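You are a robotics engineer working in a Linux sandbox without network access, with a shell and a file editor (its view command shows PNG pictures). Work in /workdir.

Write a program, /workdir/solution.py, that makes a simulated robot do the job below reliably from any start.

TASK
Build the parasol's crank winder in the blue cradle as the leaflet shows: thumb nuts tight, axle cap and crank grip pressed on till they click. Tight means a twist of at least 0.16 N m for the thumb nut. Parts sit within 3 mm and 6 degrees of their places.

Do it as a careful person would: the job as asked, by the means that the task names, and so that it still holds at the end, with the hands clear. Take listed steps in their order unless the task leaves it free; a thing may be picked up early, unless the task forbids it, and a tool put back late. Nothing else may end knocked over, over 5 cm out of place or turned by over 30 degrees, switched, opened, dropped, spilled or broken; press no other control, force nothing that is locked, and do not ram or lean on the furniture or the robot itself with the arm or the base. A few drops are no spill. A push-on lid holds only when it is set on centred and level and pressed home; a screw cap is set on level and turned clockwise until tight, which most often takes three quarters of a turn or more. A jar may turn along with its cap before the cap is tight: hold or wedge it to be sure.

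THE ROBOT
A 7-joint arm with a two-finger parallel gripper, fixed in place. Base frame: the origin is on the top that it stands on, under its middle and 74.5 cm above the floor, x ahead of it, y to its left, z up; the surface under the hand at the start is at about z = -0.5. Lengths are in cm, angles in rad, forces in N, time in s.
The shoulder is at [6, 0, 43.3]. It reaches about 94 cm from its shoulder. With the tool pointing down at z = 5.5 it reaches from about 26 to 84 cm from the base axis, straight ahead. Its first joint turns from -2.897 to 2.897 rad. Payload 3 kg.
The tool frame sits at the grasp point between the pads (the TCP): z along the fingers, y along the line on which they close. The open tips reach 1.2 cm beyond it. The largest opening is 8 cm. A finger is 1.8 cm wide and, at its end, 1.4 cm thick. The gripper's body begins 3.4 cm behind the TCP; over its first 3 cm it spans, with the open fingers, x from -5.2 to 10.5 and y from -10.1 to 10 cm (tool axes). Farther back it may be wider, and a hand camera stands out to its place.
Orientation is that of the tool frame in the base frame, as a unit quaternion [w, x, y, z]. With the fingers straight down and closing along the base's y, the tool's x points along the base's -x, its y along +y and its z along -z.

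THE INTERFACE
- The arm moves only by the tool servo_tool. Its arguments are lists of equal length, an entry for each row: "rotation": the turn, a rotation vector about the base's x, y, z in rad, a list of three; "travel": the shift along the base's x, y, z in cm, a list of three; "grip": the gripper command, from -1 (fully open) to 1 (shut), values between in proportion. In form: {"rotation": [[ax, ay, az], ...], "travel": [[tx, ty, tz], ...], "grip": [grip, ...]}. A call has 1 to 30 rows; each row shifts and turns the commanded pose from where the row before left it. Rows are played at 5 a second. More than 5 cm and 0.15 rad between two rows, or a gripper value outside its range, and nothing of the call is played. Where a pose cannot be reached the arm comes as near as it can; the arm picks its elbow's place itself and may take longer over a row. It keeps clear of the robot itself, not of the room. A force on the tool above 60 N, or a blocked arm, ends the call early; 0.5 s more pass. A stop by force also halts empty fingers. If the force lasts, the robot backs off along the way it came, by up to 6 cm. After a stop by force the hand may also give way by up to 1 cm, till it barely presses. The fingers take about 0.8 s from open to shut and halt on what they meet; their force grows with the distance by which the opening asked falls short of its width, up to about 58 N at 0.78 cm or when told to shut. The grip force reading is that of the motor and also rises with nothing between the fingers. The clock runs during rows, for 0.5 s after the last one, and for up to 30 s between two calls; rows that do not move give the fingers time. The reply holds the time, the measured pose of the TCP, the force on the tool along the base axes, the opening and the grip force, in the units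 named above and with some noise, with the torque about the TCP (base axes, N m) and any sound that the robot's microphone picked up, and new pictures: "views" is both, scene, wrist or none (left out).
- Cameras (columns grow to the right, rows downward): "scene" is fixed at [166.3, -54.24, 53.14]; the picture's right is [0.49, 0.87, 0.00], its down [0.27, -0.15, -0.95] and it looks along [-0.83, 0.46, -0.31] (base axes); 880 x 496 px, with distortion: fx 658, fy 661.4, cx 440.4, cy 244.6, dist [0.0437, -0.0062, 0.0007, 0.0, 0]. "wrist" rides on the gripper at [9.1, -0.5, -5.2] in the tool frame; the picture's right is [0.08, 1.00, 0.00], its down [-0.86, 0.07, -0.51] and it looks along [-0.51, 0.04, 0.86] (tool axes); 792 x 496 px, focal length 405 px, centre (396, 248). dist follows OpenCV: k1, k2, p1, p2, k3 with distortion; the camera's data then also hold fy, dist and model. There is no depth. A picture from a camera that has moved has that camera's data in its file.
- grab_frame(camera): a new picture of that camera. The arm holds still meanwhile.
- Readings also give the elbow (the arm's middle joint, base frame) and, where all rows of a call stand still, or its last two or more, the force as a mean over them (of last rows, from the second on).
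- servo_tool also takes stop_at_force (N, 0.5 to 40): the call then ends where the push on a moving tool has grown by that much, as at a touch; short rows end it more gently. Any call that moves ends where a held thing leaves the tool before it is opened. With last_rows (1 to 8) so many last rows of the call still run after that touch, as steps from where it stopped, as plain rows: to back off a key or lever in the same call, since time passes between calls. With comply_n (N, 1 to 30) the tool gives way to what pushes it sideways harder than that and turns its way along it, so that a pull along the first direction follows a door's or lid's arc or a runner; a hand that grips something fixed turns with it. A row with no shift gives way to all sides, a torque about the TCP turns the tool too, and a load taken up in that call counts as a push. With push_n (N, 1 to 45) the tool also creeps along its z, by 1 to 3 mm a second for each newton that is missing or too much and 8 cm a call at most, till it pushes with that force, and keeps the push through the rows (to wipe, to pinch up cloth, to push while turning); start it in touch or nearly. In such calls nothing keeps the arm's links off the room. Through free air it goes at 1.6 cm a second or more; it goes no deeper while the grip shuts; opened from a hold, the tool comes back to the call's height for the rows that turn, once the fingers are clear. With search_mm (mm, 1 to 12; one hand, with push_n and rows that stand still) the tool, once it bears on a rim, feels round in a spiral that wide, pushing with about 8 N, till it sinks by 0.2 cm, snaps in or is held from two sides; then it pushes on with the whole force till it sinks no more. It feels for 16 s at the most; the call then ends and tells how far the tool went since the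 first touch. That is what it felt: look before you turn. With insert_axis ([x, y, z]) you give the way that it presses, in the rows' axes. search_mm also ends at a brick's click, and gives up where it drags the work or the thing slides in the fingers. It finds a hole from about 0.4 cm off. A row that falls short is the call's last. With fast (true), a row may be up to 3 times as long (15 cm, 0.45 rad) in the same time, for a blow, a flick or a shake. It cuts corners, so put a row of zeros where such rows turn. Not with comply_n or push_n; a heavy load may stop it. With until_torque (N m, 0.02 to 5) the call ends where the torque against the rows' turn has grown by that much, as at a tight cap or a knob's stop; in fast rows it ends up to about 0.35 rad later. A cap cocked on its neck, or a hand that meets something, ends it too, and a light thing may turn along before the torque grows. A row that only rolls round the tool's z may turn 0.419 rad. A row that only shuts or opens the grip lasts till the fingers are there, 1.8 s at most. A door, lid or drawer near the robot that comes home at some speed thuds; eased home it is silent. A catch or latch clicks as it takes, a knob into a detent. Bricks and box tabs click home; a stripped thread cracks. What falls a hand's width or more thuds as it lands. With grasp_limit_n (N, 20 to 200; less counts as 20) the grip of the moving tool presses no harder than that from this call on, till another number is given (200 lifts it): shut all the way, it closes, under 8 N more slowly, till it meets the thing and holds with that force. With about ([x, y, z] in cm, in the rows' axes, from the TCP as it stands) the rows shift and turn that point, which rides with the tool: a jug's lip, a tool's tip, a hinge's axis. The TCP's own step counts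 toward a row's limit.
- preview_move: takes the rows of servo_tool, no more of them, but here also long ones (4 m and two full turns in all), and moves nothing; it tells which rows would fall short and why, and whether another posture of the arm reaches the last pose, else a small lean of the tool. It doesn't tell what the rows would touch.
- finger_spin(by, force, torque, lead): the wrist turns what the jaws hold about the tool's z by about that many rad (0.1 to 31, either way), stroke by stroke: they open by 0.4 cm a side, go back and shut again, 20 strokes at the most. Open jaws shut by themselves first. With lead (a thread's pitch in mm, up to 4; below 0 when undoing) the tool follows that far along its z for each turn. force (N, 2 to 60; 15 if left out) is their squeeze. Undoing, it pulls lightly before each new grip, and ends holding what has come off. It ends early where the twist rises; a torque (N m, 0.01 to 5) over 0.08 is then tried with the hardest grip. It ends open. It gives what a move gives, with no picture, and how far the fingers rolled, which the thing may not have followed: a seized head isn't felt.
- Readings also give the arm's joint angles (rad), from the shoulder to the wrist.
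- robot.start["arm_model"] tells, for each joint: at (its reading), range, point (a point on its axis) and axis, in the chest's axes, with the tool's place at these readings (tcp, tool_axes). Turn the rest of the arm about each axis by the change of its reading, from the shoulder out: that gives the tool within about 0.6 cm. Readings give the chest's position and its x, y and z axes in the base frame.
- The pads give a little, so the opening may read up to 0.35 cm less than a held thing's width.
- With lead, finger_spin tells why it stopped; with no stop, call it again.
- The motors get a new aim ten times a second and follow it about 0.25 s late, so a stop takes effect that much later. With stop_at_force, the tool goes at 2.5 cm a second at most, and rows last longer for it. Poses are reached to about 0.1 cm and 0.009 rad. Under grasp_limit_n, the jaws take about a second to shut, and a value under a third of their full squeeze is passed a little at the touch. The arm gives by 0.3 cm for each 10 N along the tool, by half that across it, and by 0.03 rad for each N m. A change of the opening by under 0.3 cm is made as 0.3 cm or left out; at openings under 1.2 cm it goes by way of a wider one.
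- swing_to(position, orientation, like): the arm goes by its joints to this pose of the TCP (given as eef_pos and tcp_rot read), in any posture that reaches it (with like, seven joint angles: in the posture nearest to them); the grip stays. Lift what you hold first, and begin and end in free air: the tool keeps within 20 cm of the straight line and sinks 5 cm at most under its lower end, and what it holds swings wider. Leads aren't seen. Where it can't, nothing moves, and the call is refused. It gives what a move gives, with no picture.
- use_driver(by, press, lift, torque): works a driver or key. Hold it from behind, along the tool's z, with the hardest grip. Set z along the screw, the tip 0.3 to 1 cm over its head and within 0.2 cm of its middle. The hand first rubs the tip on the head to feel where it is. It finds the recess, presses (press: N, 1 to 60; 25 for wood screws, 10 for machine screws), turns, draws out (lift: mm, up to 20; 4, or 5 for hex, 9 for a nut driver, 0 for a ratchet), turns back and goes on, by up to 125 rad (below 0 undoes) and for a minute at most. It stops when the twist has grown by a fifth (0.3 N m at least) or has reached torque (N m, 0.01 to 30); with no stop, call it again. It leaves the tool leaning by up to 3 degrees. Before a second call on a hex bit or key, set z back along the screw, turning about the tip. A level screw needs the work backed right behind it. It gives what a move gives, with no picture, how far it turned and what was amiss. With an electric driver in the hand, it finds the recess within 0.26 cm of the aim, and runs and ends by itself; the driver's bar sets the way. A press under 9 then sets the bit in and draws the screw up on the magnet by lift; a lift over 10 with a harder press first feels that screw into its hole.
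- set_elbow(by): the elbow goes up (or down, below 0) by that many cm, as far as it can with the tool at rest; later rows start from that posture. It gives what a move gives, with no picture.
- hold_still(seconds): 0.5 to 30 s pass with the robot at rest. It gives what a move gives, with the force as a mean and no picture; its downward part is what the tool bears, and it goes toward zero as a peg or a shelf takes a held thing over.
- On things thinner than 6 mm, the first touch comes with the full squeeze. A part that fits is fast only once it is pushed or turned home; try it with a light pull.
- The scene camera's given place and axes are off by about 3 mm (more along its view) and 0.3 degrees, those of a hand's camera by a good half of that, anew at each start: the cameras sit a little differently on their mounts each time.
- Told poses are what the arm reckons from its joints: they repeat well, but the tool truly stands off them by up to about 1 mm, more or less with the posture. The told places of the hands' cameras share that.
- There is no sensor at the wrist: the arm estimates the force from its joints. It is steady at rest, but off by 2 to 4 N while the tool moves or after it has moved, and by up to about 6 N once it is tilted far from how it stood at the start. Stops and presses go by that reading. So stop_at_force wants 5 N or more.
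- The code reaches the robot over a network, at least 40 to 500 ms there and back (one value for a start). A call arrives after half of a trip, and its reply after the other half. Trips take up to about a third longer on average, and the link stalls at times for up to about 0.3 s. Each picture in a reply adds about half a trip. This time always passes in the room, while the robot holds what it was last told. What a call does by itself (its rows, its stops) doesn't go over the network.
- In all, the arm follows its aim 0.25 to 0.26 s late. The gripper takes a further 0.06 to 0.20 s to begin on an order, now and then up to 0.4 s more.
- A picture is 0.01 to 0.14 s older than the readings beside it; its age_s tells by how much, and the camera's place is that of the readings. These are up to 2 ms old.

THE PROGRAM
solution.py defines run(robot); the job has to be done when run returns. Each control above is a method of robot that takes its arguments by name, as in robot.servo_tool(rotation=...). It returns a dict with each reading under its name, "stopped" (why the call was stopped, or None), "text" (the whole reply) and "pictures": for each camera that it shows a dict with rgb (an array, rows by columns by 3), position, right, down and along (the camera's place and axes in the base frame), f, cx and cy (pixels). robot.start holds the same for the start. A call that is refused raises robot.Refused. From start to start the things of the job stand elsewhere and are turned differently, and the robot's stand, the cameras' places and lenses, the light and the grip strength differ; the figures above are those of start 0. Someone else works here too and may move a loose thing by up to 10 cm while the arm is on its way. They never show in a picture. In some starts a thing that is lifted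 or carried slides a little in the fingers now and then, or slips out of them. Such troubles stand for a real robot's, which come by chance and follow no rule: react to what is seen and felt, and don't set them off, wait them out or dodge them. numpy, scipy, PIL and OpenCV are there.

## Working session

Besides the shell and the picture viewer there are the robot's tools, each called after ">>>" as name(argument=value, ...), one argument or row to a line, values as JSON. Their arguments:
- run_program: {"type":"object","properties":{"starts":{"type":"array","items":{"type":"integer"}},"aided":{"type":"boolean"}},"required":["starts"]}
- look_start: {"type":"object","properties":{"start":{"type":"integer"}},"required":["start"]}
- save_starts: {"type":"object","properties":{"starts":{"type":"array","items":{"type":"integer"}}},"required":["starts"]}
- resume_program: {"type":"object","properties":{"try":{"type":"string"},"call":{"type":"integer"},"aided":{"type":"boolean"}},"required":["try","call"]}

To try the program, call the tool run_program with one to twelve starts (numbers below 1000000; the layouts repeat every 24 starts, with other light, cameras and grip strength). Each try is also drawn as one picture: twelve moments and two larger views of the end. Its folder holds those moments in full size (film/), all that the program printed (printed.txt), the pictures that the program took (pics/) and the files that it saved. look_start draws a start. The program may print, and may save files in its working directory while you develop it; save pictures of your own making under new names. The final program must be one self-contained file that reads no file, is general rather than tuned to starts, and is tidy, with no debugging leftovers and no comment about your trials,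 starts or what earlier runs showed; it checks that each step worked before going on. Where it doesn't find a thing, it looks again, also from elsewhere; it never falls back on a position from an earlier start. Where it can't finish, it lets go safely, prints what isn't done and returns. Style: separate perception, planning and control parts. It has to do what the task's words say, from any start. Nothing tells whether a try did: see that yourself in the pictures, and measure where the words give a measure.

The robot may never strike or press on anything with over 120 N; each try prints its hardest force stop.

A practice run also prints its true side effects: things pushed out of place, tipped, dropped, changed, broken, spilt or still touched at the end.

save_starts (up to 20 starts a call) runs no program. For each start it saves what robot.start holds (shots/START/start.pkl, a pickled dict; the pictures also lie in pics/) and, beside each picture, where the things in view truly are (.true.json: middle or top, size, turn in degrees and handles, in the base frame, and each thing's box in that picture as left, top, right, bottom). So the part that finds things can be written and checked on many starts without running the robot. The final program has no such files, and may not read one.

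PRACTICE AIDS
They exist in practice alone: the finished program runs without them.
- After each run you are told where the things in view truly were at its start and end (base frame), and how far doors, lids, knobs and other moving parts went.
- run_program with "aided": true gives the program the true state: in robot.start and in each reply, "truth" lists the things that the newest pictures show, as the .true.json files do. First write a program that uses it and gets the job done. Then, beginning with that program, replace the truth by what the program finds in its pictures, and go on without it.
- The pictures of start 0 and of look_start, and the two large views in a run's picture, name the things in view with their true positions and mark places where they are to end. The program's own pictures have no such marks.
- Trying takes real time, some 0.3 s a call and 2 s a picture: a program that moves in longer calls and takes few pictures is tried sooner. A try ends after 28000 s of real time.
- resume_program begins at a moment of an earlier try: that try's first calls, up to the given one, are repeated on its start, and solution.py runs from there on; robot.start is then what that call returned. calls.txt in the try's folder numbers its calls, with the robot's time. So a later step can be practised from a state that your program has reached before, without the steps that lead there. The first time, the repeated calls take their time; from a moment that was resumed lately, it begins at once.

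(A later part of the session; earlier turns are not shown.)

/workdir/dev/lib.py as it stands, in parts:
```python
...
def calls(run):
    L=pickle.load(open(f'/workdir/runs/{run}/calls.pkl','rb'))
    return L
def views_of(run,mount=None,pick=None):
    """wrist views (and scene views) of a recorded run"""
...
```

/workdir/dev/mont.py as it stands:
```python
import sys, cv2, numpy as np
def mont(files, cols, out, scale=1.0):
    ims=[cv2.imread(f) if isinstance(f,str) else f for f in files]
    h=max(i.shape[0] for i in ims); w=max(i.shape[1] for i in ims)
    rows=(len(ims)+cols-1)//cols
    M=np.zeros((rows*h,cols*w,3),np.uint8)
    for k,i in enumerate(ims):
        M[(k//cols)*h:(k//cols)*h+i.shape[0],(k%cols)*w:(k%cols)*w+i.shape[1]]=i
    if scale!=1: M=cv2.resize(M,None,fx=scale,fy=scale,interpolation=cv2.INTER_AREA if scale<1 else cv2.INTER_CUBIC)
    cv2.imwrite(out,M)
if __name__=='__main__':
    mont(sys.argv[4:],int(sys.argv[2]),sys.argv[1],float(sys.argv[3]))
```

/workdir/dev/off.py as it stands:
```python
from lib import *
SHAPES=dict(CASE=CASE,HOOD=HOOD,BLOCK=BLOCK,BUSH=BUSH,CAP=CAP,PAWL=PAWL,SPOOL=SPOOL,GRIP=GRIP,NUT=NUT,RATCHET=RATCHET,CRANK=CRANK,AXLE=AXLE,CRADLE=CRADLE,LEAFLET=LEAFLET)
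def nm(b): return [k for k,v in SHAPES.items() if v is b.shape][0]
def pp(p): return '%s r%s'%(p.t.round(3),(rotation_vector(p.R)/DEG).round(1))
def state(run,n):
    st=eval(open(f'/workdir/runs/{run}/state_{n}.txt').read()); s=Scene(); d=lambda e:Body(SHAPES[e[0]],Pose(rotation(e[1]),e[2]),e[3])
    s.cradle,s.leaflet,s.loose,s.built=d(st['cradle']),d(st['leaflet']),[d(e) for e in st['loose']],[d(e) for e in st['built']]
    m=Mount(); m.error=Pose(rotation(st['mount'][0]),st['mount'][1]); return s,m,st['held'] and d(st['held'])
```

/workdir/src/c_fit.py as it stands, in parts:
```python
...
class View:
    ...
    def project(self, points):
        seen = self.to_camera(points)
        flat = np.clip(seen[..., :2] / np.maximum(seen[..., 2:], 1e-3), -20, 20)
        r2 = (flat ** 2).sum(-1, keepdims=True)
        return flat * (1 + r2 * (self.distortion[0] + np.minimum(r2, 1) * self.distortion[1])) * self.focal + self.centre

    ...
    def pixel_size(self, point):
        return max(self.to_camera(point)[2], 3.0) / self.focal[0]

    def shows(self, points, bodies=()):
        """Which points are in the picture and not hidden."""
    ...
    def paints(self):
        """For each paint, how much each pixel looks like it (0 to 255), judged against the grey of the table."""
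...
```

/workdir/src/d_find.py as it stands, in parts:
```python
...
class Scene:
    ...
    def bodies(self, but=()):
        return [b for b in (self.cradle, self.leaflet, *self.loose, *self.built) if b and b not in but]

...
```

```bash
cd /workdir && cat src/f_grasp.py; cat dev/lib.py
```

```text
# ======================================================================================
# Planning: the leaflet's steps, and how to hold each part
# ======================================================================================

PAD_MIDDLE, PAD_HALF, PAD_ROUNDING = 0.33, 0.44, 0.44
FULL_OPENING = 8.0
ALL_ROUND = range(0, 180, 15)
TILTS = np.arange(-49, 50, 7) * DEG


class Pinch:
    """Where the pads hold an upright part: the point between their tips, and the ways (degrees) they may close."""

    def __init__(self, width, tips, yaws=ALL_ROUND):
        self.width, self.tips, self.yaws = width, tips, yaws

    def on(self, body):
        return [(body(self.tips), body.pose.yaw + yaw * DEG, self.width * body.scale) for yaw in self.yaws]


def disc(radius):
    return cv2.getStructuringElement(cv2.MORPH_ELLIPSE, (2 * round(radius) + 1,) * 2)


def any_pinches(body, cell=0.1):
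    """All level pinches (tips, yaw, width) on a body however it lies: where its two sides bear opposite each other."""
    points = body(body.shape.skin)
    along = body.pose.R[:, 0] if abs(body.pose.axis[2]) > 0.95 else body.pose.axis
    for yaw in np.arctan2(along[1], along[0]) + np.array(ALL_ROUND) * DEG:
        frame = Pose.at(*body.middle[:2], body.lowest, yaw) @ Pose.at(y=-body.radius - 1)
        local = frame.inv(points)
        cells = tuple(np.maximum(np.round(local[:, 1:] / cell), 0).astype(int).T)
        sides = np.full((2, cells[0].max() + 10, cells[1].max() + 10), -99, np.float32)
        np.maximum.at(sides[0], cells, local[:, 0]), np.maximum.at(sides[1], cells, -local[:, 0])
        front, back = (cv2.dilate(side, disc(1.0 / cell)) for side in sides)
        opposed = cv2.dilate(sum(cv2.dilate(side, disc(1)) for side in sides), disc(0.5 / cell))
        firm = (opposed > 0.3) & (opposed > front + back - 0.08)
        depth = ndimage.distance_transform_edt(firm) * (np.arange(firm.shape[1]) * cell >= 1.0)
        for _ in range(5):
            i, j = np.unravel_index(np.argmax(depth), depth.shape)
            if depth[i, j] > 0:
                yield frame([(front[i, j] - back[i, j]) / 2, i * cell, j * cell - pad_depth(UP)]), yaw, front[i, j] + back[i, j]
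                depth[max(i - 3, 0):i + 4, max(j - 3, 0):j + 4] = 0


def pad_depth(way):
    """How far a pad reaches from its middle in a direction given in the tool frame."""
    return PAD_HALF * (abs(way[0]) + abs(way[2])) + PAD_ROUNDING


class Grasp:
    """A hold on a part: the tool's pose in the part's frame, the width between the pads, and their room."""

    def __init__(self, hold, width, room, cost):
        self.hold, self.width, self.cost = hold, width, cost
        self.opening = min(width + 2 * room, FULL_OPENING)


def hover_over(tool, body):
    """The tool drawn back until its tips are clear of what lies between them."""
    points = tool.inv(body(body.shape.bulk))
    return tool @ Pose.at(z=min(points[np.abs(points[:, 0]) < 1.5, 2].min(initial=0) - 2.2, -2.5))


class Step:
    """One step of the leaflet: a part and its seat on an earlier one, its host.

    The part meets its guide `entry` above the seat; one that is screwed or pressed on comes to rest `short` of it.
    """

    def __init__(self, name, shape, host, seat, entry, *pinches, short=0.0):
        self.name, self.shape, self.host, self.seat = name, shape, host, np.array(seat)
        self.entry, self.pinches, self.short = entry, pinches, short
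        self.slender = shape in (AXLE, GRIP)  # better taken lying than stood up on the table

    def ways_down(self):
        """Directions in the part that may point down as it is put aside, and how awkwardly each leaves it."""
        shape, downs, costs = self.shape, [], []
        for rest in shape.rests:
            down, spins = -rest.R[2], shape.folds or 36
            too_wide = np.ptp(shape.edges[:, 0] @ np.cross(down, UP)) > FULL_OPENING - 1.5 and not self.slender
            cost = 8 * abs(angle_between(down, -UP) - self.slender * np.pi / 2) + 8 * too_wide
            for spin, lean in itertools.product(range(spins), np.array([0, 10, 20]) * DEG):
                leaning = cone(rotation(UP * 2 * np.pi * spin / spins) @ down, lean, 16 if lean else 1)
                downs.extend(leaning), costs.extend([cost + 12 * lean] * len(leaning))
        return np.array(downs), np.array(costs)


STEPS = [
    Step("case", CASE, CRADLE, (0, 0, PLATE_TOP), 1.15, *[Pinch(5.6, (x, 0, 0.2), [90]) for x in (0, -0.7, 0.7, -1.3)]),
    Step("lower bush", BUSH, CASE, (*AXLE_AT, 0.6), 0.8, Pinch(2.5, (0, 0, 0.95)), short=0.7),
    Step("axle", AXLE, CASE, (*AXLE_AT, 0.6), 1.4, Pinch(1.04, (0, 0, 4.6), [0, 60, 120])),
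    Step("spool", SPOOL, CASE, (*AXLE_AT, 2.0), 6.8, Pinch(4.0, (0, 0, 0.15))),
    Step("ratchet wheel", RATCHET, CASE, (*AXLE_AT, 3.6), 5.2, Pinch(2.2, (0, 0, 0.78))),
    Step("pawl", PAWL, CASE, (*PAWL_AT, 3.61), 1.15, Pinch(2.75, (0, -0.615, 0.2), [90])),
    Step("hood", HOOD, CASE, (0, 0, 1.4), 7.4, Pinch(5.6, (0, 0, 2.5), [90])),
    Step("first thumb nut", NUT, CASE, (*STUDS_AT[0], 5.4), 1.1, Pinch(2.2, (0, 0, 0.2)), short=0.6),
    Step("second thumb nut", NUT, CASE, (*STUDS_AT[1], 5.4), 1.1, Pinch(2.2, (0, 0, 0.2)), short=0.6),
    Step("upper bush", BUSH, HOOD, (*AXLE_AT, 4.1), 3.3, Pinch(2.5, (0, 0, 0.95)), short=0.7),
    Step("crank arm", CRANK, HOOD, (*AXLE_AT, 5.5), 1.9, Pinch(2.51, (0, 0, 0.15), [90])),
    Step("axle cap", CAP, HOOD, (*AXLE_AT, 6.5), 0.9, Pinch(2.0, (0, 0, 0.3)), short=0.3),
    Step("crank grip", GRIP, CRANK, (CRANK_THROW, 0, 1.0), 1.8, Pinch(2.38, (0, 0, 1.9)), short=0.3),
]


class GraspPlanner(Planner):
    """Chooses how to hold a part so that it can be both taken and put down."""

    def rate(self, poses, relief, opening):
        """A cost for how tight these tool poses are, in reach and in room; infinite where they can't be taken."""
        slack, clearance = self.assess(poses, relief, hand_points(opening))
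        return 2 * (1 - slack.min()) ** 2 + 0.15 / clearance.min() if clearance.min() > 0 else np.inf

    def grasps(self, body, relief, pinches=None):
        """The grasps that can take a body where it lies, best first: these pinches from above, or else any."""
        pinches, tilts = (any_pinches(body), TILTS) if pinches is None else (pinches, [0])
        itself, weight, found = Relief(relief.table, [body]), body(body.shape.bulk.mean(0)), []
        for (tips, yaw, width), flip, tilt in itertools.product(pinches, (0, np.pi), tilts):
            axes = rotation(heading(yaw) * tilt) @ pointing_down(yaw + flip + np.pi / 2)
            tool = Pose(axes, tips + UP * pad_depth(axes[2])) @ Pose.at(z=-PAD_MIDDLE)
            if width > FULL_OPENING - 0.6 or not itself.clearance(tool(hand_points(width + 1.4))):
                continue
            for room in (0.7, 0.35):
                cost = self.rate([tool, hover_over(tool, body), tool.shifted(3 * UP)], relief, width + 2 * room)
                if cost < np.inf:
                    cost += 2 * tilt ** 2 + 0.2 / room + 0.4 * np.linalg.norm(tool([0, 0, PAD_MIDDLE]) - weight)
                    found.append(Grasp(body.pose.inv @ tool, width, room, cost))
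                    break
        return sorted(found, key=lambda grasp: grasp.cost)

    def fittings(self, step, body, seat, relief):
        """Grasps that take a part straight to its seat, each with the part's pose there, best first."""
        if body.tilt < 8 * DEG:
            grasps = self.grasps(body, relief, [place for pinch in step.pinches for place in pinch.on(body)])
        else:
            grasps = self.grasps(body, relief) if step.slender else []
        turns, found = step.shape.folds or 24, []
        for grasp in grasps:
            slant = angle_between(grasp.hold.axis, -UP)
            for goal in [seat @ Pose.at(yaw=2 * np.pi * k / turns) for k in range(turns) if slant < 57 * DEG]:
                tool = goal @ grasp.hold
                drop = self.drop(step, tool, relief, grasp.width)
                way_down = [tool.shifted(UP * z) for z in (step.entry + 2, drop + min(step.short, 0.3) + 0.1)]
                cost = self.rate(way_down, relief, grasp.width + 0.8)
                found.append((grasp.cost + cost + drop + 4 * slant ** 2, grasp, goal))
        return [(grasp, goal) for cost, grasp, goal in sorted(found, key=lambda option: option[0]) if cost < np.inf]

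    def drop(self, step, tool, relief, width):
        """How far above its seat a part that slides down the axle must be let go, for the hand to touch nothing."""
        if step.entry < 5:
            return 0.0
        heights = np.arange(0, 4, 0.1)
        clear = relief.clearance(tool(hand_points(width + 0.8)) + (heights[:, None, None] - 0.1) * UP) > 0
        return float(heights[np.argmax(clear)])

    def free_spots(self, body, ground, relief):
        """Roomy places in easy reach, best first, within the patch of table outlined by `ground`."""
        outline = ConvexHull(ground[:, :2]).equations
        marks = [np.arange(low, high, 2.0) for low, high in zip(ground.min(0)[:2], ground.max(0)[:2])]
        spots = np.array([(x, y, relief.table) for x, y in itertools.product(*marks)])
        spots = spots[(spots[:, :2] @ outline[:, :2].T + outline[:, 2]).max(1) < -body.radius / 2]
        room = np.zeros(len(spots))
        for radius in np.arange(0, body.radius + 10, 2.0):
            circle = np.c_[ring(radius, 36), np.full(36, 0.5 + max(0, radius - body.radius - 3))]
            room += (room == radius) * 2 * (relief.clearance(spots[:, None] + circle) >= 2)
        radius = np.linalg.norm((spots - self.kinematics.shoulder)[:, :2], axis=1)
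        cost = np.linalg.norm(spots - body.middle, axis=1) / 10 + np.abs(radius - np.clip(radius, 56 if body.tilt > 0.2 else 38, 66)) - room
        cost[room < body.radius / 2] = np.inf
        while np.isfinite(cost.min(initial=np.inf)):
            yield spots[np.argmin(cost)]
            cost[np.linalg.norm(spots - spots[np.argmin(cost)], axis=1) < 7] = np.inf

    def settings_down(self, step, body, seat, grasps, ground, relief):
        """Grasps, each with a pose on the table, that leave a part more upright or easier to get at, best first."""
        downs, awkwardness = step.ways_down()
        corners = body.shape.edges[:, 0] * body.scale
        depths, options = (corners[ConvexHull(corners).vertices] @ downs.T).max(0), []
        for grasp in grasps:
            hand = grasp.hold(hand_points(grasp.width + 1))
            fall = np.maximum((hand[ConvexHull(hand).vertices] @ downs.T).max(0) + 0.08 - depths, 0)
            _, sideways, ahead = (downs @ grasp.hold.R).T
            costs = grasp.cost + awkwardness + 6 * fall + 6 * np.abs(sideways) + 1 - ahead
            costs[(ahead < np.cos(56 * DEG)) | (fall > 0.7)] = np.inf
            k = np.argmin(costs)
            axes = rotation(turn_between(downs[k], -UP))
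            place = [*(-body.scale * axes @ body.shape.middle)[:2], depths[k] + fall[k]]
            options.append((costs[k], grasp, Pose(axes, place)))
        spots = list(itertools.islice(self.free_spots(body, ground, relief), 6))
        second_best = []
        for cost, grasp, pose in sorted(options, key=lambda option: option[0])[:80]:
            for goal in self.placings(body.moved_to(pose), grasp, spots, relief) if cost < np.inf else ():
                if self.fittings(step, body.moved_to(goal), seat, relief):
                    yield grasp, goal
                else:
                    second_best.append((grasp, goal))
            if len(second_best) > 10:
                break
        yield from second_best

    def placings(self, body, grasp, spots, relief):
        """For each spot where there is room, the handiest way to turn a held part there."""
        for spot in spots:
            goals = [Pose.at(*spot, yaw) @ body.pose for yaw in np.arange(0, 360, 20) * DEG]
            goals = [goal for goal in goals if relief.clearance(body.moved_to(goal)(body.shape.bulk) + 0.2 * UP) >= 1]
            costs = [self.rate([(goal @ grasp.hold).shifted(UP * z) for z in (0, 6)], relief, grasp.width + 1)
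                     + 3 * goal.axis @ heading(self.kinematics.polar(spot)[0]) for goal in goals]
            if min(costs, default=np.inf) < np.inf:
                yield goals[np.argmin(costs)]
import glob as _g, sys, pickle, json, time
for _f in sorted(_g.glob('/workdir/src/*.py')):
    exec(compile(open(_f).read(),_f,'exec'))
sys.path.insert(0,'/workdir/dev')
from mont import mont
np.set_printoptions(suppress=True,precision=3,linewidth=200)
def overlay(view,bodies,size=400,others=(),zoom=1.15,centre=None,half=None,flip=True,dots=True):
    b=bodies[0]; c=view.project(b.middle if centre is None else centre); h=half or max(20,b.radius/view.pixel_size(b.middle)*zoom)
    k=size/(2*h); M=np.array([[k,0,size/2-k*c[0]],[0,k,size/2-k*c[1]]])
    im=cv2.warpAffine(view.rgb[...,::-1],M,(size,size),flags=cv2.INTER_CUBIC); im=(255*(im/255.)**0.7).astype(np.uint8)
    for b in bodies if dots else []:
        ct=Contour(b,view,[o for o in [*bodies,*others] if o is not b],spacing=max(1.5,5/k))
        if len(ct)==0: continue
        off,w=ct.match(3,0.6)
        for p,ww in zip(ct.pixels@M[:,:2].T+M[:,2],w):
            cv2.circle(im,tuple(np.round(p*16).astype(int)),12,(0,255,255) if ww>0.4 else (255,0,255),-1,cv2.LINE_AA,4)
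    return np.ascontiguousarray(im[::-1,::-1]) if flip else im
def label(im,t): cv2.putText(im,t,(3,14),0,0.45,(255,255,255),1,cv2.LINE_AA); return im
def shot(s):
    d=pickle.load(open(f'/workdir/shots/{s}/start.pkl','rb'))
    t=json.load(open(f'/workdir/shots/{s}/pics/000_scene.true.json'))['things']; return d,t
def calls(run):
    L=pickle.load(open(f'/workdir/runs/{run}/calls.pkl','rb'))
    return L
def views_of(run,mount=None,pick=None):
    """wrist views (and scene views) of a recorded run"""
    mount=mount or Mount(); W=[]; S=[]; n=0
    for name,kw,r in calls(run):
        if 'eef_pos' in r:
            q=r['tcp_rot']; T=Pose(Rotation.from_quat([*q[1:],q[0]]).as_matrix(),r['eef_pos']); op=r['opening']
        if name!='grab_frame': continue
        n+=1
        if pick is not None and n not in pick: continue
        p=dict(r['pictures'][kw['camera']]); p['rgb']=cv2.imdecode(p['rgb'],1)
        if kw['camera']=='wrist':
            v=View(p,mount,T,[Body(jaws(round(op,1)),T)]); W.append(v)
        else: v=View(p,Mount()); S.append(v)
        v.truth=r.get('truth'); v.n=n
    return W,S
```

```bash
cd /workdir && grep -n "^24[0-9] " runs/031_start2/calls_log.txt | cut -c1-600; grep -n "preview" runs/031_start2/calls_log.txt | sed -n '1,3p;100,102p' | cut -c1-500; cd dev; python3 - <<'E'
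from lib import *
L=calls('031_start2')
for i in range(415,436):
    n,kw,r=L[i]
    print(i,n,r.get('joint angles'),r.get('eef_pos'))
E
```

```text
321:240 servo_ 611.9 [0.0, 0.0, -0.07] {'grasp_limit_n': 20} -> [19.04, -41.51, 7.35] F [-0.2, -1.3, 1.5] Tz -0.02 op 2.96 0.0 stops so far: 1, the hardest at 60 N
322:241 servo_ 618.3 [0.0, 0.0, -0.07] {'grasp_limit_n': 20} -> [19.04, -41.47, 7.27] F [0.1, -0.9, 0.9] Tz -0.08 op 2.96 0.2 stops so far: 1, the hardest at 60 N
323:242 servo_ 625.0 [0.0, 0.0, -0.07] {'grasp_limit_n': 20} -> [18.98, -41.54, 7.25] F [0.2, -0.5, 3.4] Tz -0.08 op 3.03 0.1 stops so far: 1, the hardest at 60 N
324:243 servo_ 631.6 [0.0, 0.0, -0.07] {'grasp_limit_n': 20} -> [18.99, -41.49, 7.16] F [-0.2, -0.6, 0.7] Tz -0.12 op 2.96 0.1 stops so far: 1, the hardest at 60 N
325:244 servo_ 638.3 [0.0, 0.0, -0.07] {'grasp_limit_n': 20} -> [19.03, -41.54, 7.09] F [-1.0, -0.8, 2.9] Tz -0.11 op 3.03 0.0 stops so far: 1, the hardest at 60 N
326:245 finger 699.9  {'by': 20, 'force': 20, 'torque': 0.28, 'lead': np.float64(1.012322851289405)} -> [19.11, -41.53, 6.9] F [-0.6, -1.34, 1.66] Tz -0.04 op 3.47 0.1 stops so far: 1, the hardest at 60 N fingers rolled: 17.977 strokes: 6
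327:246 servo_ 701.1 [0.02, -0.01, 2.72]  -> [19.23, -41.52, 9.59] F [-1.0, -1.2, 1.0] Tz -0.09 op 3.47 0.0 stops so far: 1, the hardest at 60 N
329:247 servo_ 702.9 [0.0, 0.0, 1.5] {'stop_at_force': 14} -> [19.2, -41.6, 11.17] F [-0.2, -1.2, 1.6] Tz -0.18 op 7.99 0.0 stops so far: 1, the hardest at 60 N
330:248 servo_ 704.9 [-1.19, 1.49, 2.19]  -> [17.99, -40.03, 13.39] F [-0.9, -0.1, 1.3] Tz -0.11 op 7.99 0.1 stops so far: 1, the hardest at 60 N
331:249 set_el 705.8  {'by': 30} -> [17.97, -40.03, 13.39] F [-0.8, -0.8, 1.2] Tz -0.09 op 7.99 0.0 out of reach, approached as far as the arm can: row 1 stops so far: 1, the hardest at 60 N
300:  preview would fall short: row 10, 11, 12, 13, 14, 15 (row 10: joint 1, 7 at its end (1 is at the shoulder); short by 0.7 cm and 0.017 rad; another posture of the arm reaches the last pose)
301:  preview would fall short: row 8, 9, 11, 12, 13, 14, 15, 16 (row 8: joint 1, 7 at its end (1 is at the shoulder); short by 1.7 cm and 0.07 rad; another posture of the arm reaches the last pose)
328:  preview would fall short: row 7, 8, 9, 10, 11, 12 (row 7: joint 7 at its end (1 is at the shoulder); short by 0.0 cm and 0.105 rad; another posture of the arm reaches the last pose)
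432:  preview would fall short: row 3, 4, 5, 6, 7, 8, 9, 10, 11, 12, 13, 14, 15, 16 (row 3: joint 7 at its end (1 is at the shoulder); short by 0.2 cm and 0.07 rad; another posture of the arm reaches the last pose)
433:  preview would fall short: row 6, 7, 8, 9, 10, 11, 12, 13, 14, 15, 16, 17, 18 (row 6: joint 7 at its end (1 is at the shoulder); short by 0.1 cm and 0.105 rad; another posture of the arm reaches the last pose)
434:  preview would fall short: row 3, 4, 5, 6, 7, 8, 9, 10, 11, 12, 13, 14, 15, 16 (row 3: joint 7 at its end (1 is at the shoulder); short by 0.5 cm and 0.07 rad; another posture of the arm reaches the last pose)
415 preview_move None None
416 servo_tool [-2.166, 0.668, 0.698, 2.433, -1.204, 0.438, -1.494] [19.11, -41.47, 10.02]
417 servo_tool [-2.231, 0.705, 0.759, 2.426, -1.257, 0.487, -2.105] [19.09, -41.49, 10.07]
418 set_elbow [-1.731, 0.515, 0.319, 2.491, -0.771, 0.218, -2.409] [19.17, -41.47, 10.06]
419 servo_tool [-1.66, 0.588, 0.237, 2.452, -0.834, 0.173, -2.353] [19.07, -41.45, 7.56]
420 servo_tool [-1.662, 0.586, 0.237, 2.452, -0.834, 0.173, -2.353] [19.07, -41.45, 7.58]
421 servo_tool [-1.663, 0.588, 0.239, 2.45, -0.833, 0.175, -2.356] [19.04, -41.55, 7.58]
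422 servo_tool [-1.648, 0.586, 0.225, 2.45, -0.848, 0.169, -2.349] [19.06, -41.49, 7.59]
423 servo_tool [-1.656, 0.588, 0.234, 2.447, -0.845, 0.176, -2.356] [19.06, -41.53, 7.56]
424 servo_tool [-1.655, 0.592, 0.23, 2.445, -0.846, 0.176, -2.354] [19.02, -41.53, 7.43]
425 servo_tool [-1.628, 0.59, 0.209, 2.45, -0.824, 0.161, -2.361] [19.04, -41.51, 7.35]
426 servo_tool [-1.642, 0.595, 0.218, 2.447, -0.834, 0.166, -2.36] [19.04, -41.47, 7.27]
427 servo_tool [-1.642, 0.597, 0.216, 2.445, -0.846, 0.164, -2.351] [18.98, -41.54, 7.25]
428 servo_tool [-1.621, 0.595, 0.197, 2.449, -0.84, 0.147, -2.353] [18.99, -41.49, 7.16]
429 servo_tool [-1.637, 0.6, 0.213, 2.442, -0.841, 0.162, -2.349] [19.03, -41.54, 7.09]
430 finger_spin [-0.571, 0.691, -0.489, 2.388, 1.176, 0.328, 1.58] [19.11, -41.53, 6.9]
431 servo_tool [-0.504, 0.618, -0.567, 2.436, 1.086, 0.356, 1.653] [19.23, -41.52, 9.59]
432 preview_move None None
433 preview_move None None
434 servo_tool [-0.469, 0.574, -0.613, 2.463, 1.037, 0.372, 1.686] [19.2, -41.6, 11.17]
435 servo_tool [-0.093, 0.688, -0.974, 2.513, 1.272, 0.585, 2.072] [17.99, -40.03, 13.39]
```

```bash
cd /workdir && ls runs/031_start2 | grep -v state_; sed -n '300,321p' runs/031_start2/calls_log.txt | cut -c1-200 | sed 's/stops so far.*//'; sed -n '332,340p;425,431p' runs/031_start2/calls_log.txt | cut -c1-260| sed 's/stops so far.*//'; cd dev; python3 - <<'E'
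from lib import *
L=calls('031_start2')
for i in range(395,540):
    n,kw,r=L[i]
    if n=='grab_frame':
        print(i,[(t['name'],t['centre'],t.get('yaw'),t.get('tilt')) for t in r['truth'] if 'nut' in t['name'] or 'hood' in t['name']])
    elif n!='preview_move' and i>430: print(i,n,r.get('joint angles'),r.get('eef_pos'))
print(L[430][2]['text'])
E
grep -h "finger " /workdir/runs/03[01]*/calls_log.txt | sed 's/.*Tz/Tz/;s/stops so far.* N//' | cut -c1-250
```

```text
calls.pkl
calls.txt
calls_log.txt
film
film.png
log.txt
pics
printed.txt
solution.py
  preview would fall short: row 10, 11, 12, 13, 14, 15 (row 10: joint 1, 7 at its end (1 is at the shoulder); short by 0.7 cm and 0.017 rad; another posture of the arm reaches the last pose)
  preview would fall short: row 8, 9, 11, 12, 13, 14, 15, 16 (row 8: joint 1, 7 at its end (1 is at the shoulder); short by 1.7 cm and 0.07 rad; another posture of the arm reaches the last pose)
222 servo_ 563.5 [-2.52, -10.7, 8.48]  -> [19.06, -41.38, 9.26] F [-1.1, 0.8, 1.9] Tz -0.08 op 2.07 54.9 
  pic 79 wrist
223 servo_ 564.7 [0.01, -0.03, -0.88]  -> [19.03, -41.37, 8.4] F [-0.4, -0.6, 1.8] Tz 0.0 op 2.07 54.7 
224 servo_ 565.5 [0.05, -0.05, 0.0]  -> [19.16, -41.41, 8.41] F [1.7, 1.2, 2.4] Tz -0.02 op 2.07 54.9 
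225 servo_ 566.3 [-0.03, -0.03, -0.0]  -> [19.14, -41.46, 8.38] F [0.5, -0.2, 2.1] Tz -0.05 op 2.07 54.9 
226 servo_ 567.1 [-0.02, 0.0, 0.01]  -> [19.11, -41.5, 8.39] F [0.1, -0.5, 2.1] Tz -0.01 op 2.07 55.0 
227 servo_ 568.0 [-0.0, 0.03, 0.01]  -> [19.08, -41.5, 8.39] F [-0.7, -0.4, 2.9] Tz 0.02 op 2.07 55.1 
228 servo_ 569.8 [0.0, 0.0, -1.91] {'stop_at_force': 10} -> [19.09, -41.42, 7.59] F [-2.0, 0.7, 3.3] Tz 0.07 op 2.07 54.8 
229 servo_ 570.9 [0.0, 0.0, 0.0] {'grasp_limit_n': 200} -> [19.09, -41.42, 7.59] F [-2.06, 0.25, 2.65] Tz 0.07 op 2.96 0.0 
230 servo_ 572.2 [0.0, 0.0, 2.5]  -> [19.07, -41.48, 10.05] F [-0.3, -0.6, 2.4] Tz -0.17 op 2.96 0.0 
231 servo_ 579.0 [-0.07, -0.07, 0.03]  -> [19.11, -41.47, 10.02] F [0.4, -1.0, 2.0] Tz -0.08 op 2.96 0.0 
232 servo_ 580.6 [-0.01, -0.01, 0.0]  -> [19.09, -41.49, 10.07] F [0.2, -1.4, 2.2] Tz -0.02 op 2.96 0.0 
233 set_el 582.1  {'by': 30} -> [19.17, -41.47, 10.06] F [-0.6, 0.6, 1.7] Tz -0.09 op 2.96 0.1 out of reach, approached as far as the arm can: row 1 
234 servo_ 583.8 [0.0, 0.0, -2.5] {'stop_at_force': 14} -> [19.07, -41.45, 7.56] F [-1.2, -1.1, 3.6] Tz -0.01 op 2.96 0.2 
235 servo_ 584.6 [-0.04, -0.03, 0.04]  -> [19.07, -41.45, 7.58] F [-1.1, -1.0, 3.6] Tz 0.0 op 2.96 0.1 
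236 servo_ 585.4 [-0.04, -0.03, 0.02]  -> [19.04, -41.55, 7.58] F [-0.8, -1.7, 2.8] Tz -0.02 op 2.96 0.0 
237 servo_ 592.0 [0.0, 0.0, -0.07] {'grasp_limit_n': 20} -> [19.06, -41.49, 7.59] F [1.3, -0.3, 2.6] Tz -0.07 op 2.96 0.1 
238 servo_ 598.6 [0.0, 0.0, -0.07] {'grasp_limit_n': 20} -> [19.06, -41.53, 7.56] F [0.5, -2.6, 1.6] Tz 0.05 op 3.03 0.1 
239 servo_ 605.2 [0.0, 0.0, -0.07] {'grasp_limit_n': 20} -> [19.02, -41.53, 7.43] F [1.0, -1.3, 2.5] Tz 0.01 op 3.03 0.2 
240 servo_ 611.9 [0.0, 0.0, -0.07] {'grasp_limit_n': 20} -> [19.04, -41.51, 7.35] F [-0.2, -1.3, 1.5] Tz -0.02 op 2.96 0.0 
  pic 80 wrist
  preview would fall short: row 1, 2, 3, 4, 5, 6, 7, 8, 9, 10, 11, 12, 13 (row 1: joint 7 at its end (1 is at the shoulder); short by 0.0 cm and 0.052 rad; another posture of the arm reaches the last pose)
  preview would fall short: row 2, 3, 4, 5, 6, 7, 8, 9, 10, 11, 12, 13, 14 (row 2: joint 7 at its end (1 is at the shoulder); short by 0.1 cm and 0.175 rad; another posture of the arm reaches the last pose)
  preview would fall short: row 2, 3, 4, 5, 6, 7, 8, 9, 10, 11, 12, 13, 14 (row 2: joint 7 at its end (1 is at the shoulder); short by 0.0 cm and 0.14 rad; another posture of the arm reaches the last pose)
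  preview would fall short: row 2, 3, 4, 5, 6, 7, 8, 9, 10, 11, 12, 13 (row 2: joint 7 at its end (1 is at the shoulder); short by 0.1 cm and 0.209 rad; another posture of the arm reaches the last pose)
  preview would fall short: row 2, 3, 4, 5, 6, 7, 8, 9, 10, 11, 12, 13, 14 (row 2: joint 7 at its end (1 is at the shoulder); short by 0.2 cm and 0.175 rad; another posture of the arm reaches the last pose)
  preview would fall short: row 3, 4, 5, 6, 7, 8, 9, 10, 11, 12, 13, 14, 15 (row 3: joint 7 at its end (1 is at the shoulder); short by 0.1 cm and 0.209 rad; another posture of the arm reaches the last pose)
  preview would fall short: row 2, 3, 4, 5, 6, 7, 8, 9, 10, 11, 12, 13, 14 (row 2: joint 7 at its end (1 is at the shoulder); short by 0.6 cm and 0.175 rad; another posture of the arm reaches the last pose)
  preview would fall short: row 4, 5, 6, 7, 8, 9, 10, 11, 12, 13, 14, 15 (row 4: joint 7 at its end (1 is at the shoulder); short by 0.1 cm and 0.227 rad; another posture of the arm reaches the last pose)
  pic 81 wrist
  preview would fall short: row 1, 2, 3, 4, 5, 6, 7, 8, 9, 10, 11, 12, 13 (row 1: joint 7 at its end (1 is at the shoulder); short by 0.1 cm and 0.052 rad; another posture of the arm reaches the last pose)
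  preview would fall short: row 2, 3, 4, 5, 6, 7, 8, 9, 10, 11, 12, 13, 14 (row 2: joint 7 at its end (1 is at the shoulder); short by 0.1 cm and 0.052 rad; another posture of the arm reaches the last pose)
  preview would fall short: row 3, 4, 5, 6, 7, 8, 9, 10, 11, 12, 13, 14, 15 (row 3: joint 7 at its end (1 is at the shoulder); short by 0.0 cm and 0.105 rad; another posture of the arm reaches the last pose)
  preview would fall short: row 3, 4, 5, 6, 7, 8, 9, 10, 11, 12, 13, 14, 15 (row 3: joint 7 at its end (1 is at the shoulder); short by 0.1 cm and 0.087 rad; another posture of the arm reaches the last pose)
  preview would fall short: row 3, 4, 5, 6, 7, 8, 9, 10, 11, 12, 13, 14, 15, 16 (row 3: joint 7 at its end (1 is at the shoulder); short by 0.0 cm and 0.052 rad; another posture of the arm reaches the last pose)
  preview would fall short: row 4, 5, 6, 7, 8, 9, 10, 11, 12, 13, 14, 15, 16 (row 4: joint 7 at its end (1 is at the shoulder); short by 0.1 cm and 0.087 rad; another posture of the arm reaches the last pose)
396 [('green hood', [18.2, -47.0, 4.0], -98.0, 0), ('thumb nut', [30.3, -55.2, 0.0], 102.0, 0), ('thumb nut', [21.6, -30.7, 0.0], 165.0, 0)]
406 [('green hood', [18.2, -47.0, 4.0], -98.0, 0), ('thumb nut', [30.3, -55.2, 0.0], 102.0, 0), ('thumb nut', [18.9, -41.4, 8.4], 99.0, 0)]
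431 servo_tool [-0.504, 0.618, -0.567, 2.436, 1.086, 0.356, 1.653] [19.23, -41.52, 9.59]
434 servo_tool [-0.469, 0.574, -0.613, 2.463, 1.037, 0.372, 1.686] [19.2, -41.6, 11.17]
435 servo_tool [-0.093, 0.688, -0.974, 2.513, 1.272, 0.585, 2.072] [17.99, -40.03, 13.39]
436 set_elbow [-0.094, 0.686, -0.974, 2.513, 1.272, 0.585, 2.072] [17.97, -40.03, 13.39]
437 [('green hood', [18.2, -47.0, 4.0], -99.0, 0), ('thumb nut', [30.3, -55.2, 0.0], 102.0, 0), ('thumb nut', [19.0, -41.5, 6.2], -28.0, 0)]
529 servo_tool [-0.11, 0.7, -0.956, 2.503, 1.286, 0.585, 2.063] [18.01, -40.17, 12.91]
530 set_elbow [-0.108, 0.698, -0.956, 2.503, 1.286, 0.583, 2.063] [18.03, -40.17, 12.93]
531 [('green hood', [18.2, -47.0, 4.0], -99.0, 0), ('thumb nut', [30.3, -55.2, 0.0], 102.0, 0), ('thumb nut', [19.0, -41.5, 6.2], -28.0, 0)]
time: 699.9
eef_pos: [19.11, -41.53, 6.9]
tcp_rot: [-0.001, 0.961, -0.275, -0.004]
contact_force: [-0.9, -1.2, 1.7]
mean force: [-0.6, -1.34, 1.66]
wrist_torque: [0.06, -0.05, -0.04]
opening: 3.47
gripper_force: 0.1
joint angles: [-0.571, 0.691, -0.489, 2.388, 1.176, 0.328, 1.58]
elbow: [25.6, -17.21, 63.0]
chest position: [0.01, 0.0, 43.29]
chest axes: [[1.0, 0.0, 0.0], [0.0, 1.0, 0.0], [0.0, 0.0, 1.0]]
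stops so far: 1, the hardest at 60 N
fingers rolled: 17.977
strokes: 6
Tz -0.12 op 3.55 0.0 fingers rolled: 0.035 strokes: 2 stopped: the twist at the wrist rose to the torque asked for
Tz -0.19 op 3.6 0.1 fingers rolled: 9.058 strokes: 5 stopped: the twist at the wrist rose to the torque asked for
Tz -0.13 op 3.31 0.0 fingers rolled: 2.845 strokes: 3 stopped: the twist at the wrist rose to the torque asked for
Tz 0.05 op 3.31 0.1 fingers rolled: 2.845 strokes: 3 stopped: the twist at the wrist rose to the torque asked for
Tz -0.03 op 3.53 0.0 fingers rolled: 5.934 strokes: 4 stopped: the twist at the wrist rose to the torque asked for
Tz -0.14 op 3.52 0.0 fingers rolled: 14.155 strokes: 7 stopped: the twist at the wrist rose to the torque asked for
Tz -0.04 op 3.47 0.1  fingers rolled: 17.977 strokes: 6
Tz 0.31 op 3.38 0.0 fingers rolled: 2.862 strokes: 4 stopped: the twist at the wrist rose to the torque asked for
Tz -0.04 op 3.4 0.1 fingers rolled: 3.211 strokes: 3 stopped: the twist at the wrist rose to the torque asked for
Tz 0.02 op 3.14 0.1 fingers rolled: 4.695 strokes: 3 stopped: the twist at the wrist rose to the torque asked for
Tz 0.13 op 3.14 0.1 fingers rolled: 4.59 strokes: 3 stopped: the twist at the wrist rose to the torque asked for
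Tz -0.01 op 3.6 0.0  fingers rolled: 9.983 strokes: 5 stopped: the twist at the wrist rose to the torque asked for
Tz 0.05 op 3.6 0.1  fingers rolled: 13.125 strokes: 6 stopped: the twist at the wrist rose to the torque asked for
```

```bash
cd /workdir && dev/lg 031_start5 | head -60 | cut -c1-130; cat dev/v1.py; ls runs/031_start5/pics | head -40 | tr '\n' ' '
```

```text
[0 p1] ===== survey []
[10 p10] cradle .70 [48.602 -17.795 -.592] 1.08 [-.368 -.193 -.058]
[28 p21] search Search HOOD .47 [32.25 -13.96 -.5] r[.6 .2 63.5]
[28 p21] search Search CASE .48 [69.49 -45.96 -.56] r[.2 .1 54.6]
[28 p21] search Search BLOCK .51 [64.39 -24.12 -.54] r[-.2 -.4 104.2]
[28 p21] search Search BUSH .54 [46.15 -30.72 -.59] r[-. -. -3.5]
[28 p21] search Search BUSH .39 [-14.89 -21.53 .74] r[-44.3 86.2 65.2]
[28 p21] search Search CAP .48 [37.85 1.8 -.42] r[-. . -4.3]
[28 p21] search Search PAWL .36 [31.33 -28.34 -.59] r[. -. 125.4]
[28 p21] search Search SPOOL .49 [48.86 -42.88 -.6] r[.2 . 1.2]
[28 p21] search Search GRIP .45 [54.63 -7.02 .47] r[-56.6 81.4 -98.8]
[28 p21] search Search NUT .55 [43.15 15.01 -.5] r[-. -. -10.2]
[28 p21] search Search NUT .52 [26.25 .91 -.43] r[-. -. .9]
[28 p21] search Search RATCHET .37 [32.55 -.21 -.45] r[-.1 .1 35.4]
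[28 p21] search Search CRANK .40 [57.2 -37.09 -.7] r[.2 .1 -115.2]
[28 p21] search Search AXLE 1
[28 p21] ===== case STATE 68
[30 p23] measure .62 .62 moved [.02 -.13 -.05] tilt .51 low -.08
[30 p23] aside [4.82 .58 5.69] r[139.6 107.2 -8.6] tilt 7.00 [39.38 -33.97 -.59] r[. . 80.]
[34 p24] closed 3.78 want 3.90 [.01 -.03 -.09] r[-. -.1 -.1]
[37 p24] down [.05 -.01 .12]
[39 p24] ===== case STATE 88
[41 p26] measure .67 .67 moved [-.2 -.01 .] tilt .30 low .00
[41 p26] direct [.01 -. 1.43] r[-179.8 . .4] tilt .00 [48.6 -17.8 .27] r[. . -46.7]
[46 p27] closed 6.00 want 6.05 [.01 -.04 -.01] r[.1 .2 -.2]
[49 p28] held .45 1483 [.04 -.05 -.03] r[.2 -.3 -.]
[49 p28] host CRADLE .72 324 [.09 .12 .06] r[. -. -.1]
[52 p28] lowered [.02 -.08 .12] drop .00 False
[57 p30] host CRADLE .71 1627 [-.13 -.14 -.09] r[-. . .1]
[57 p30] check .63 .63 [.08 -. .05] r[. . -.2] free .64 [.06 -. .05] r[-. .4 -.1]
[57 p30] ===== lower bush STATE 120
[60 p32] measure .05 .10 moved [-1.29 1.73 -.21] tilt 62.83 low .01
[60 p32] forget BUSH
lower bush: it is not where it was seen
[60 p32] ===== lower bush STATE 127
[64 p35] search Search BUSH .51 [5.21 -38.44 .73] r[97.2 33.2 -85.3]
[67 p37] measure .05 .09 moved [-1.13 1.08 -.59] tilt .01 low .00
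[67 p37] forget BUSH
lower bush: it is not where it was seen
[67 p37] ===== lower bush STATE 144
[71 p40] search Search BUSH .45 [-6.7 -16.69 -.03] r[35. 50.7 145.1]
[73 p42] measure .35 .35 moved [.01 1.39 -.33] tilt 66.70 low -.40
lower bush: the fingers can't get at it
[73 p42] ===== lower bush STATE 160
[75 p44] measure .12 .17 moved [1.45 -1.54 -.02] tilt 62.98 low -.38
[75 p44] forget BUSH
lower bush: it is not where it was seen
[75 p44] ===== lower bush STATE 166
[79 p47] search Search BUSH .49 [-23.72 1.89 -.03] r[34.1 52.3 147.7]
lower bush: it can't be seen from close by
[79 p47] ===== lower bush STATE 256
lower bush: it can't be seen from close by
[79 p47] ===== lower bush STATE 336
lower bush: it can't be seen from close by
[79 p47] ===== lower bush STATE 416
lower bush: it can't be seen from close by
Stopped: gave up on the lower bush. Not fitted: ['lower bush', 'axle', 'spool', 'ratchet wheel', 'pawl', 'hood', 'first thumb nut'
[79 p47] ===== withdrawal STATE 496
real 492 cpu 100 pics 47
from off import *
ims=[]
for run,st,picks,z in (('030_start13',131,[31,32,40,41],1.5),('030_start3',475,[87,88],6.5)):
    s,m,_=state(run,st)
    W,_=views_of(run,m,pick=picks)
    case=s.built[0]
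    for v in W:
        c=case([-0.6,0,z])
        ims.append(overlay(v,[case],size=400,centre=c,half=2.3/v.pixel_size(c),dots=False))
        print(v.n,[(t['name'],t['centre'],t['tilt'],t['foot_top_z']) for t in v.truth if flat_distance(t['centre'],c)<1.5])
run='030_start11'; s,m,_=state(run,218); b=[b for b in s.loose if b.shape is AXLE][0]
W,_=views_of(run,m,pick=[57]); ims.append(overlay(W[0],[b],size=400,zoom=1.6))
s,m,_=state(run,166); b=[b for b in s.loose if b.shape is AXLE][0]
W,_=views_of(run,m,pick=[41]); ims.append(overlay(W[0],[b],size=400,zoom=1.3))
cv2.imwrite('/workdir/view/a.png',np.vstack([np.hstack(ims[:4]),np.hstack(ims[4:])]))
000_scene.json 000_scene.png 000_wrist.json 000_wrist.png 001_wrist.json 001_wrist.png 002_scene.json 002_scene.png 005_wrist.json 005_wrist.png 009_wrist.json 009_wrist.png 012_wrist.json 012_wrist.png 016_wrist.json 016_wrist.png 020_wrist.json 020_wrist.png 024_wrist.json 024_wrist.png 029_wrist.json 029_wrist.png 034_wrist.json 034_wrist.png 039_wrist.json 039_wrist.png 046_wrist.json 046_wrist.png 049_wrist.json 049_wrist.png 053_wrist.json 053_wrist.png 059_wrist.json 059_wrist.png 062_wrist.json 062_wrist.png 066_wrist.json 066_wrist.png 070_wrist.json 070_wrist.png 
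```

```bash
cd /workdir/dev && cat > v2.py <<'E'
from off import *
run='031_start5'; s,m,_=state(run,68)
W,_=views_of(run,m,pick=range(3,22))
P=np.array([49.8,-3.8,0.1])
ims=[]
for v in W:
    if v.shows(P,[*s.bodies(),*v.blockers])[0]: print(v.n,v.pixel_size(P),v.project(P))
W=sorted([v for v in W if v.shows(P,[*s.bodies(),*v.blockers])[0]],key=lambda v:v.pixel_size(P))
for v in W[:2]:
    ims.append(np.hstack([v.rgb[...,::-1],cv2.cvtColor(v.paints['brass'],cv2.COLOR_GRAY2BGR)]))
W2,_=views_of(run,m,pick=[35])
for v in W2: ims.append(np.hstack([v.rgb[...,::-1],cv2.cvtColor(v.paints['brass'],cv2.COLOR_GRAY2BGR)]))
cv2.imwrite('/workdir/view/a.png',cv2.resize(np.vstack(ims),None,fx=0.8,fy=0.8,interpolation=cv2.INTER_AREA))
print([(t['name'],t['centre'],t['tilt']) for t in W[0].truth])
E
python3 v2.py
```

```text
4 0.11864533155180282 [509.129 110.07 ]
5 0.12102107108537316 [379.791 124.236]
8 0.04763275889196046 [669.793 129.884]
9 0.07594438900875655 [455.58  369.552]
10 0.06268925849623586 [170.789 287.677]
11 0.07041719634146655 [546.521 144.049]
12 0.06018983551295961 [578.484  31.786]
14 0.11807073833326974 [440.982 396.666]
[('green winder case', [69.4, -46.2, 2.9], 0), ('brass bush', [46.0, -30.8, 0.2], 0), ('hex axle', [64.1, -24.5, 4.3], 0), ('cord spool', [48.7, -43.2, 0.3], 0), ('ratchet wheel', [32.5, -0.2, 0.1], 0), ('red pawl', [32.1, -28.5, 0.0], 0), ('green hood', [32.3, -14.0, 2.0], 0), ('brass bush', [49.8, -3.8, 0.2], 0), ('crank arm', [56.0, -39.7, 0.9], 0), ('thumb nut', [26.3, 1.0, 0.1], 0), ('thumb nut', [43.3, 14.9, 0.1], 0), ('red axle cap', [37.8, 1.8, 0.2], 0), ('crank grip', [56.3, -8.2, 0.6], 83), ('wooden axle block', [64.2, -24.5, 0.8], 0), ('leaflet', [70.5, 2.3, 13.7], 0)]
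```

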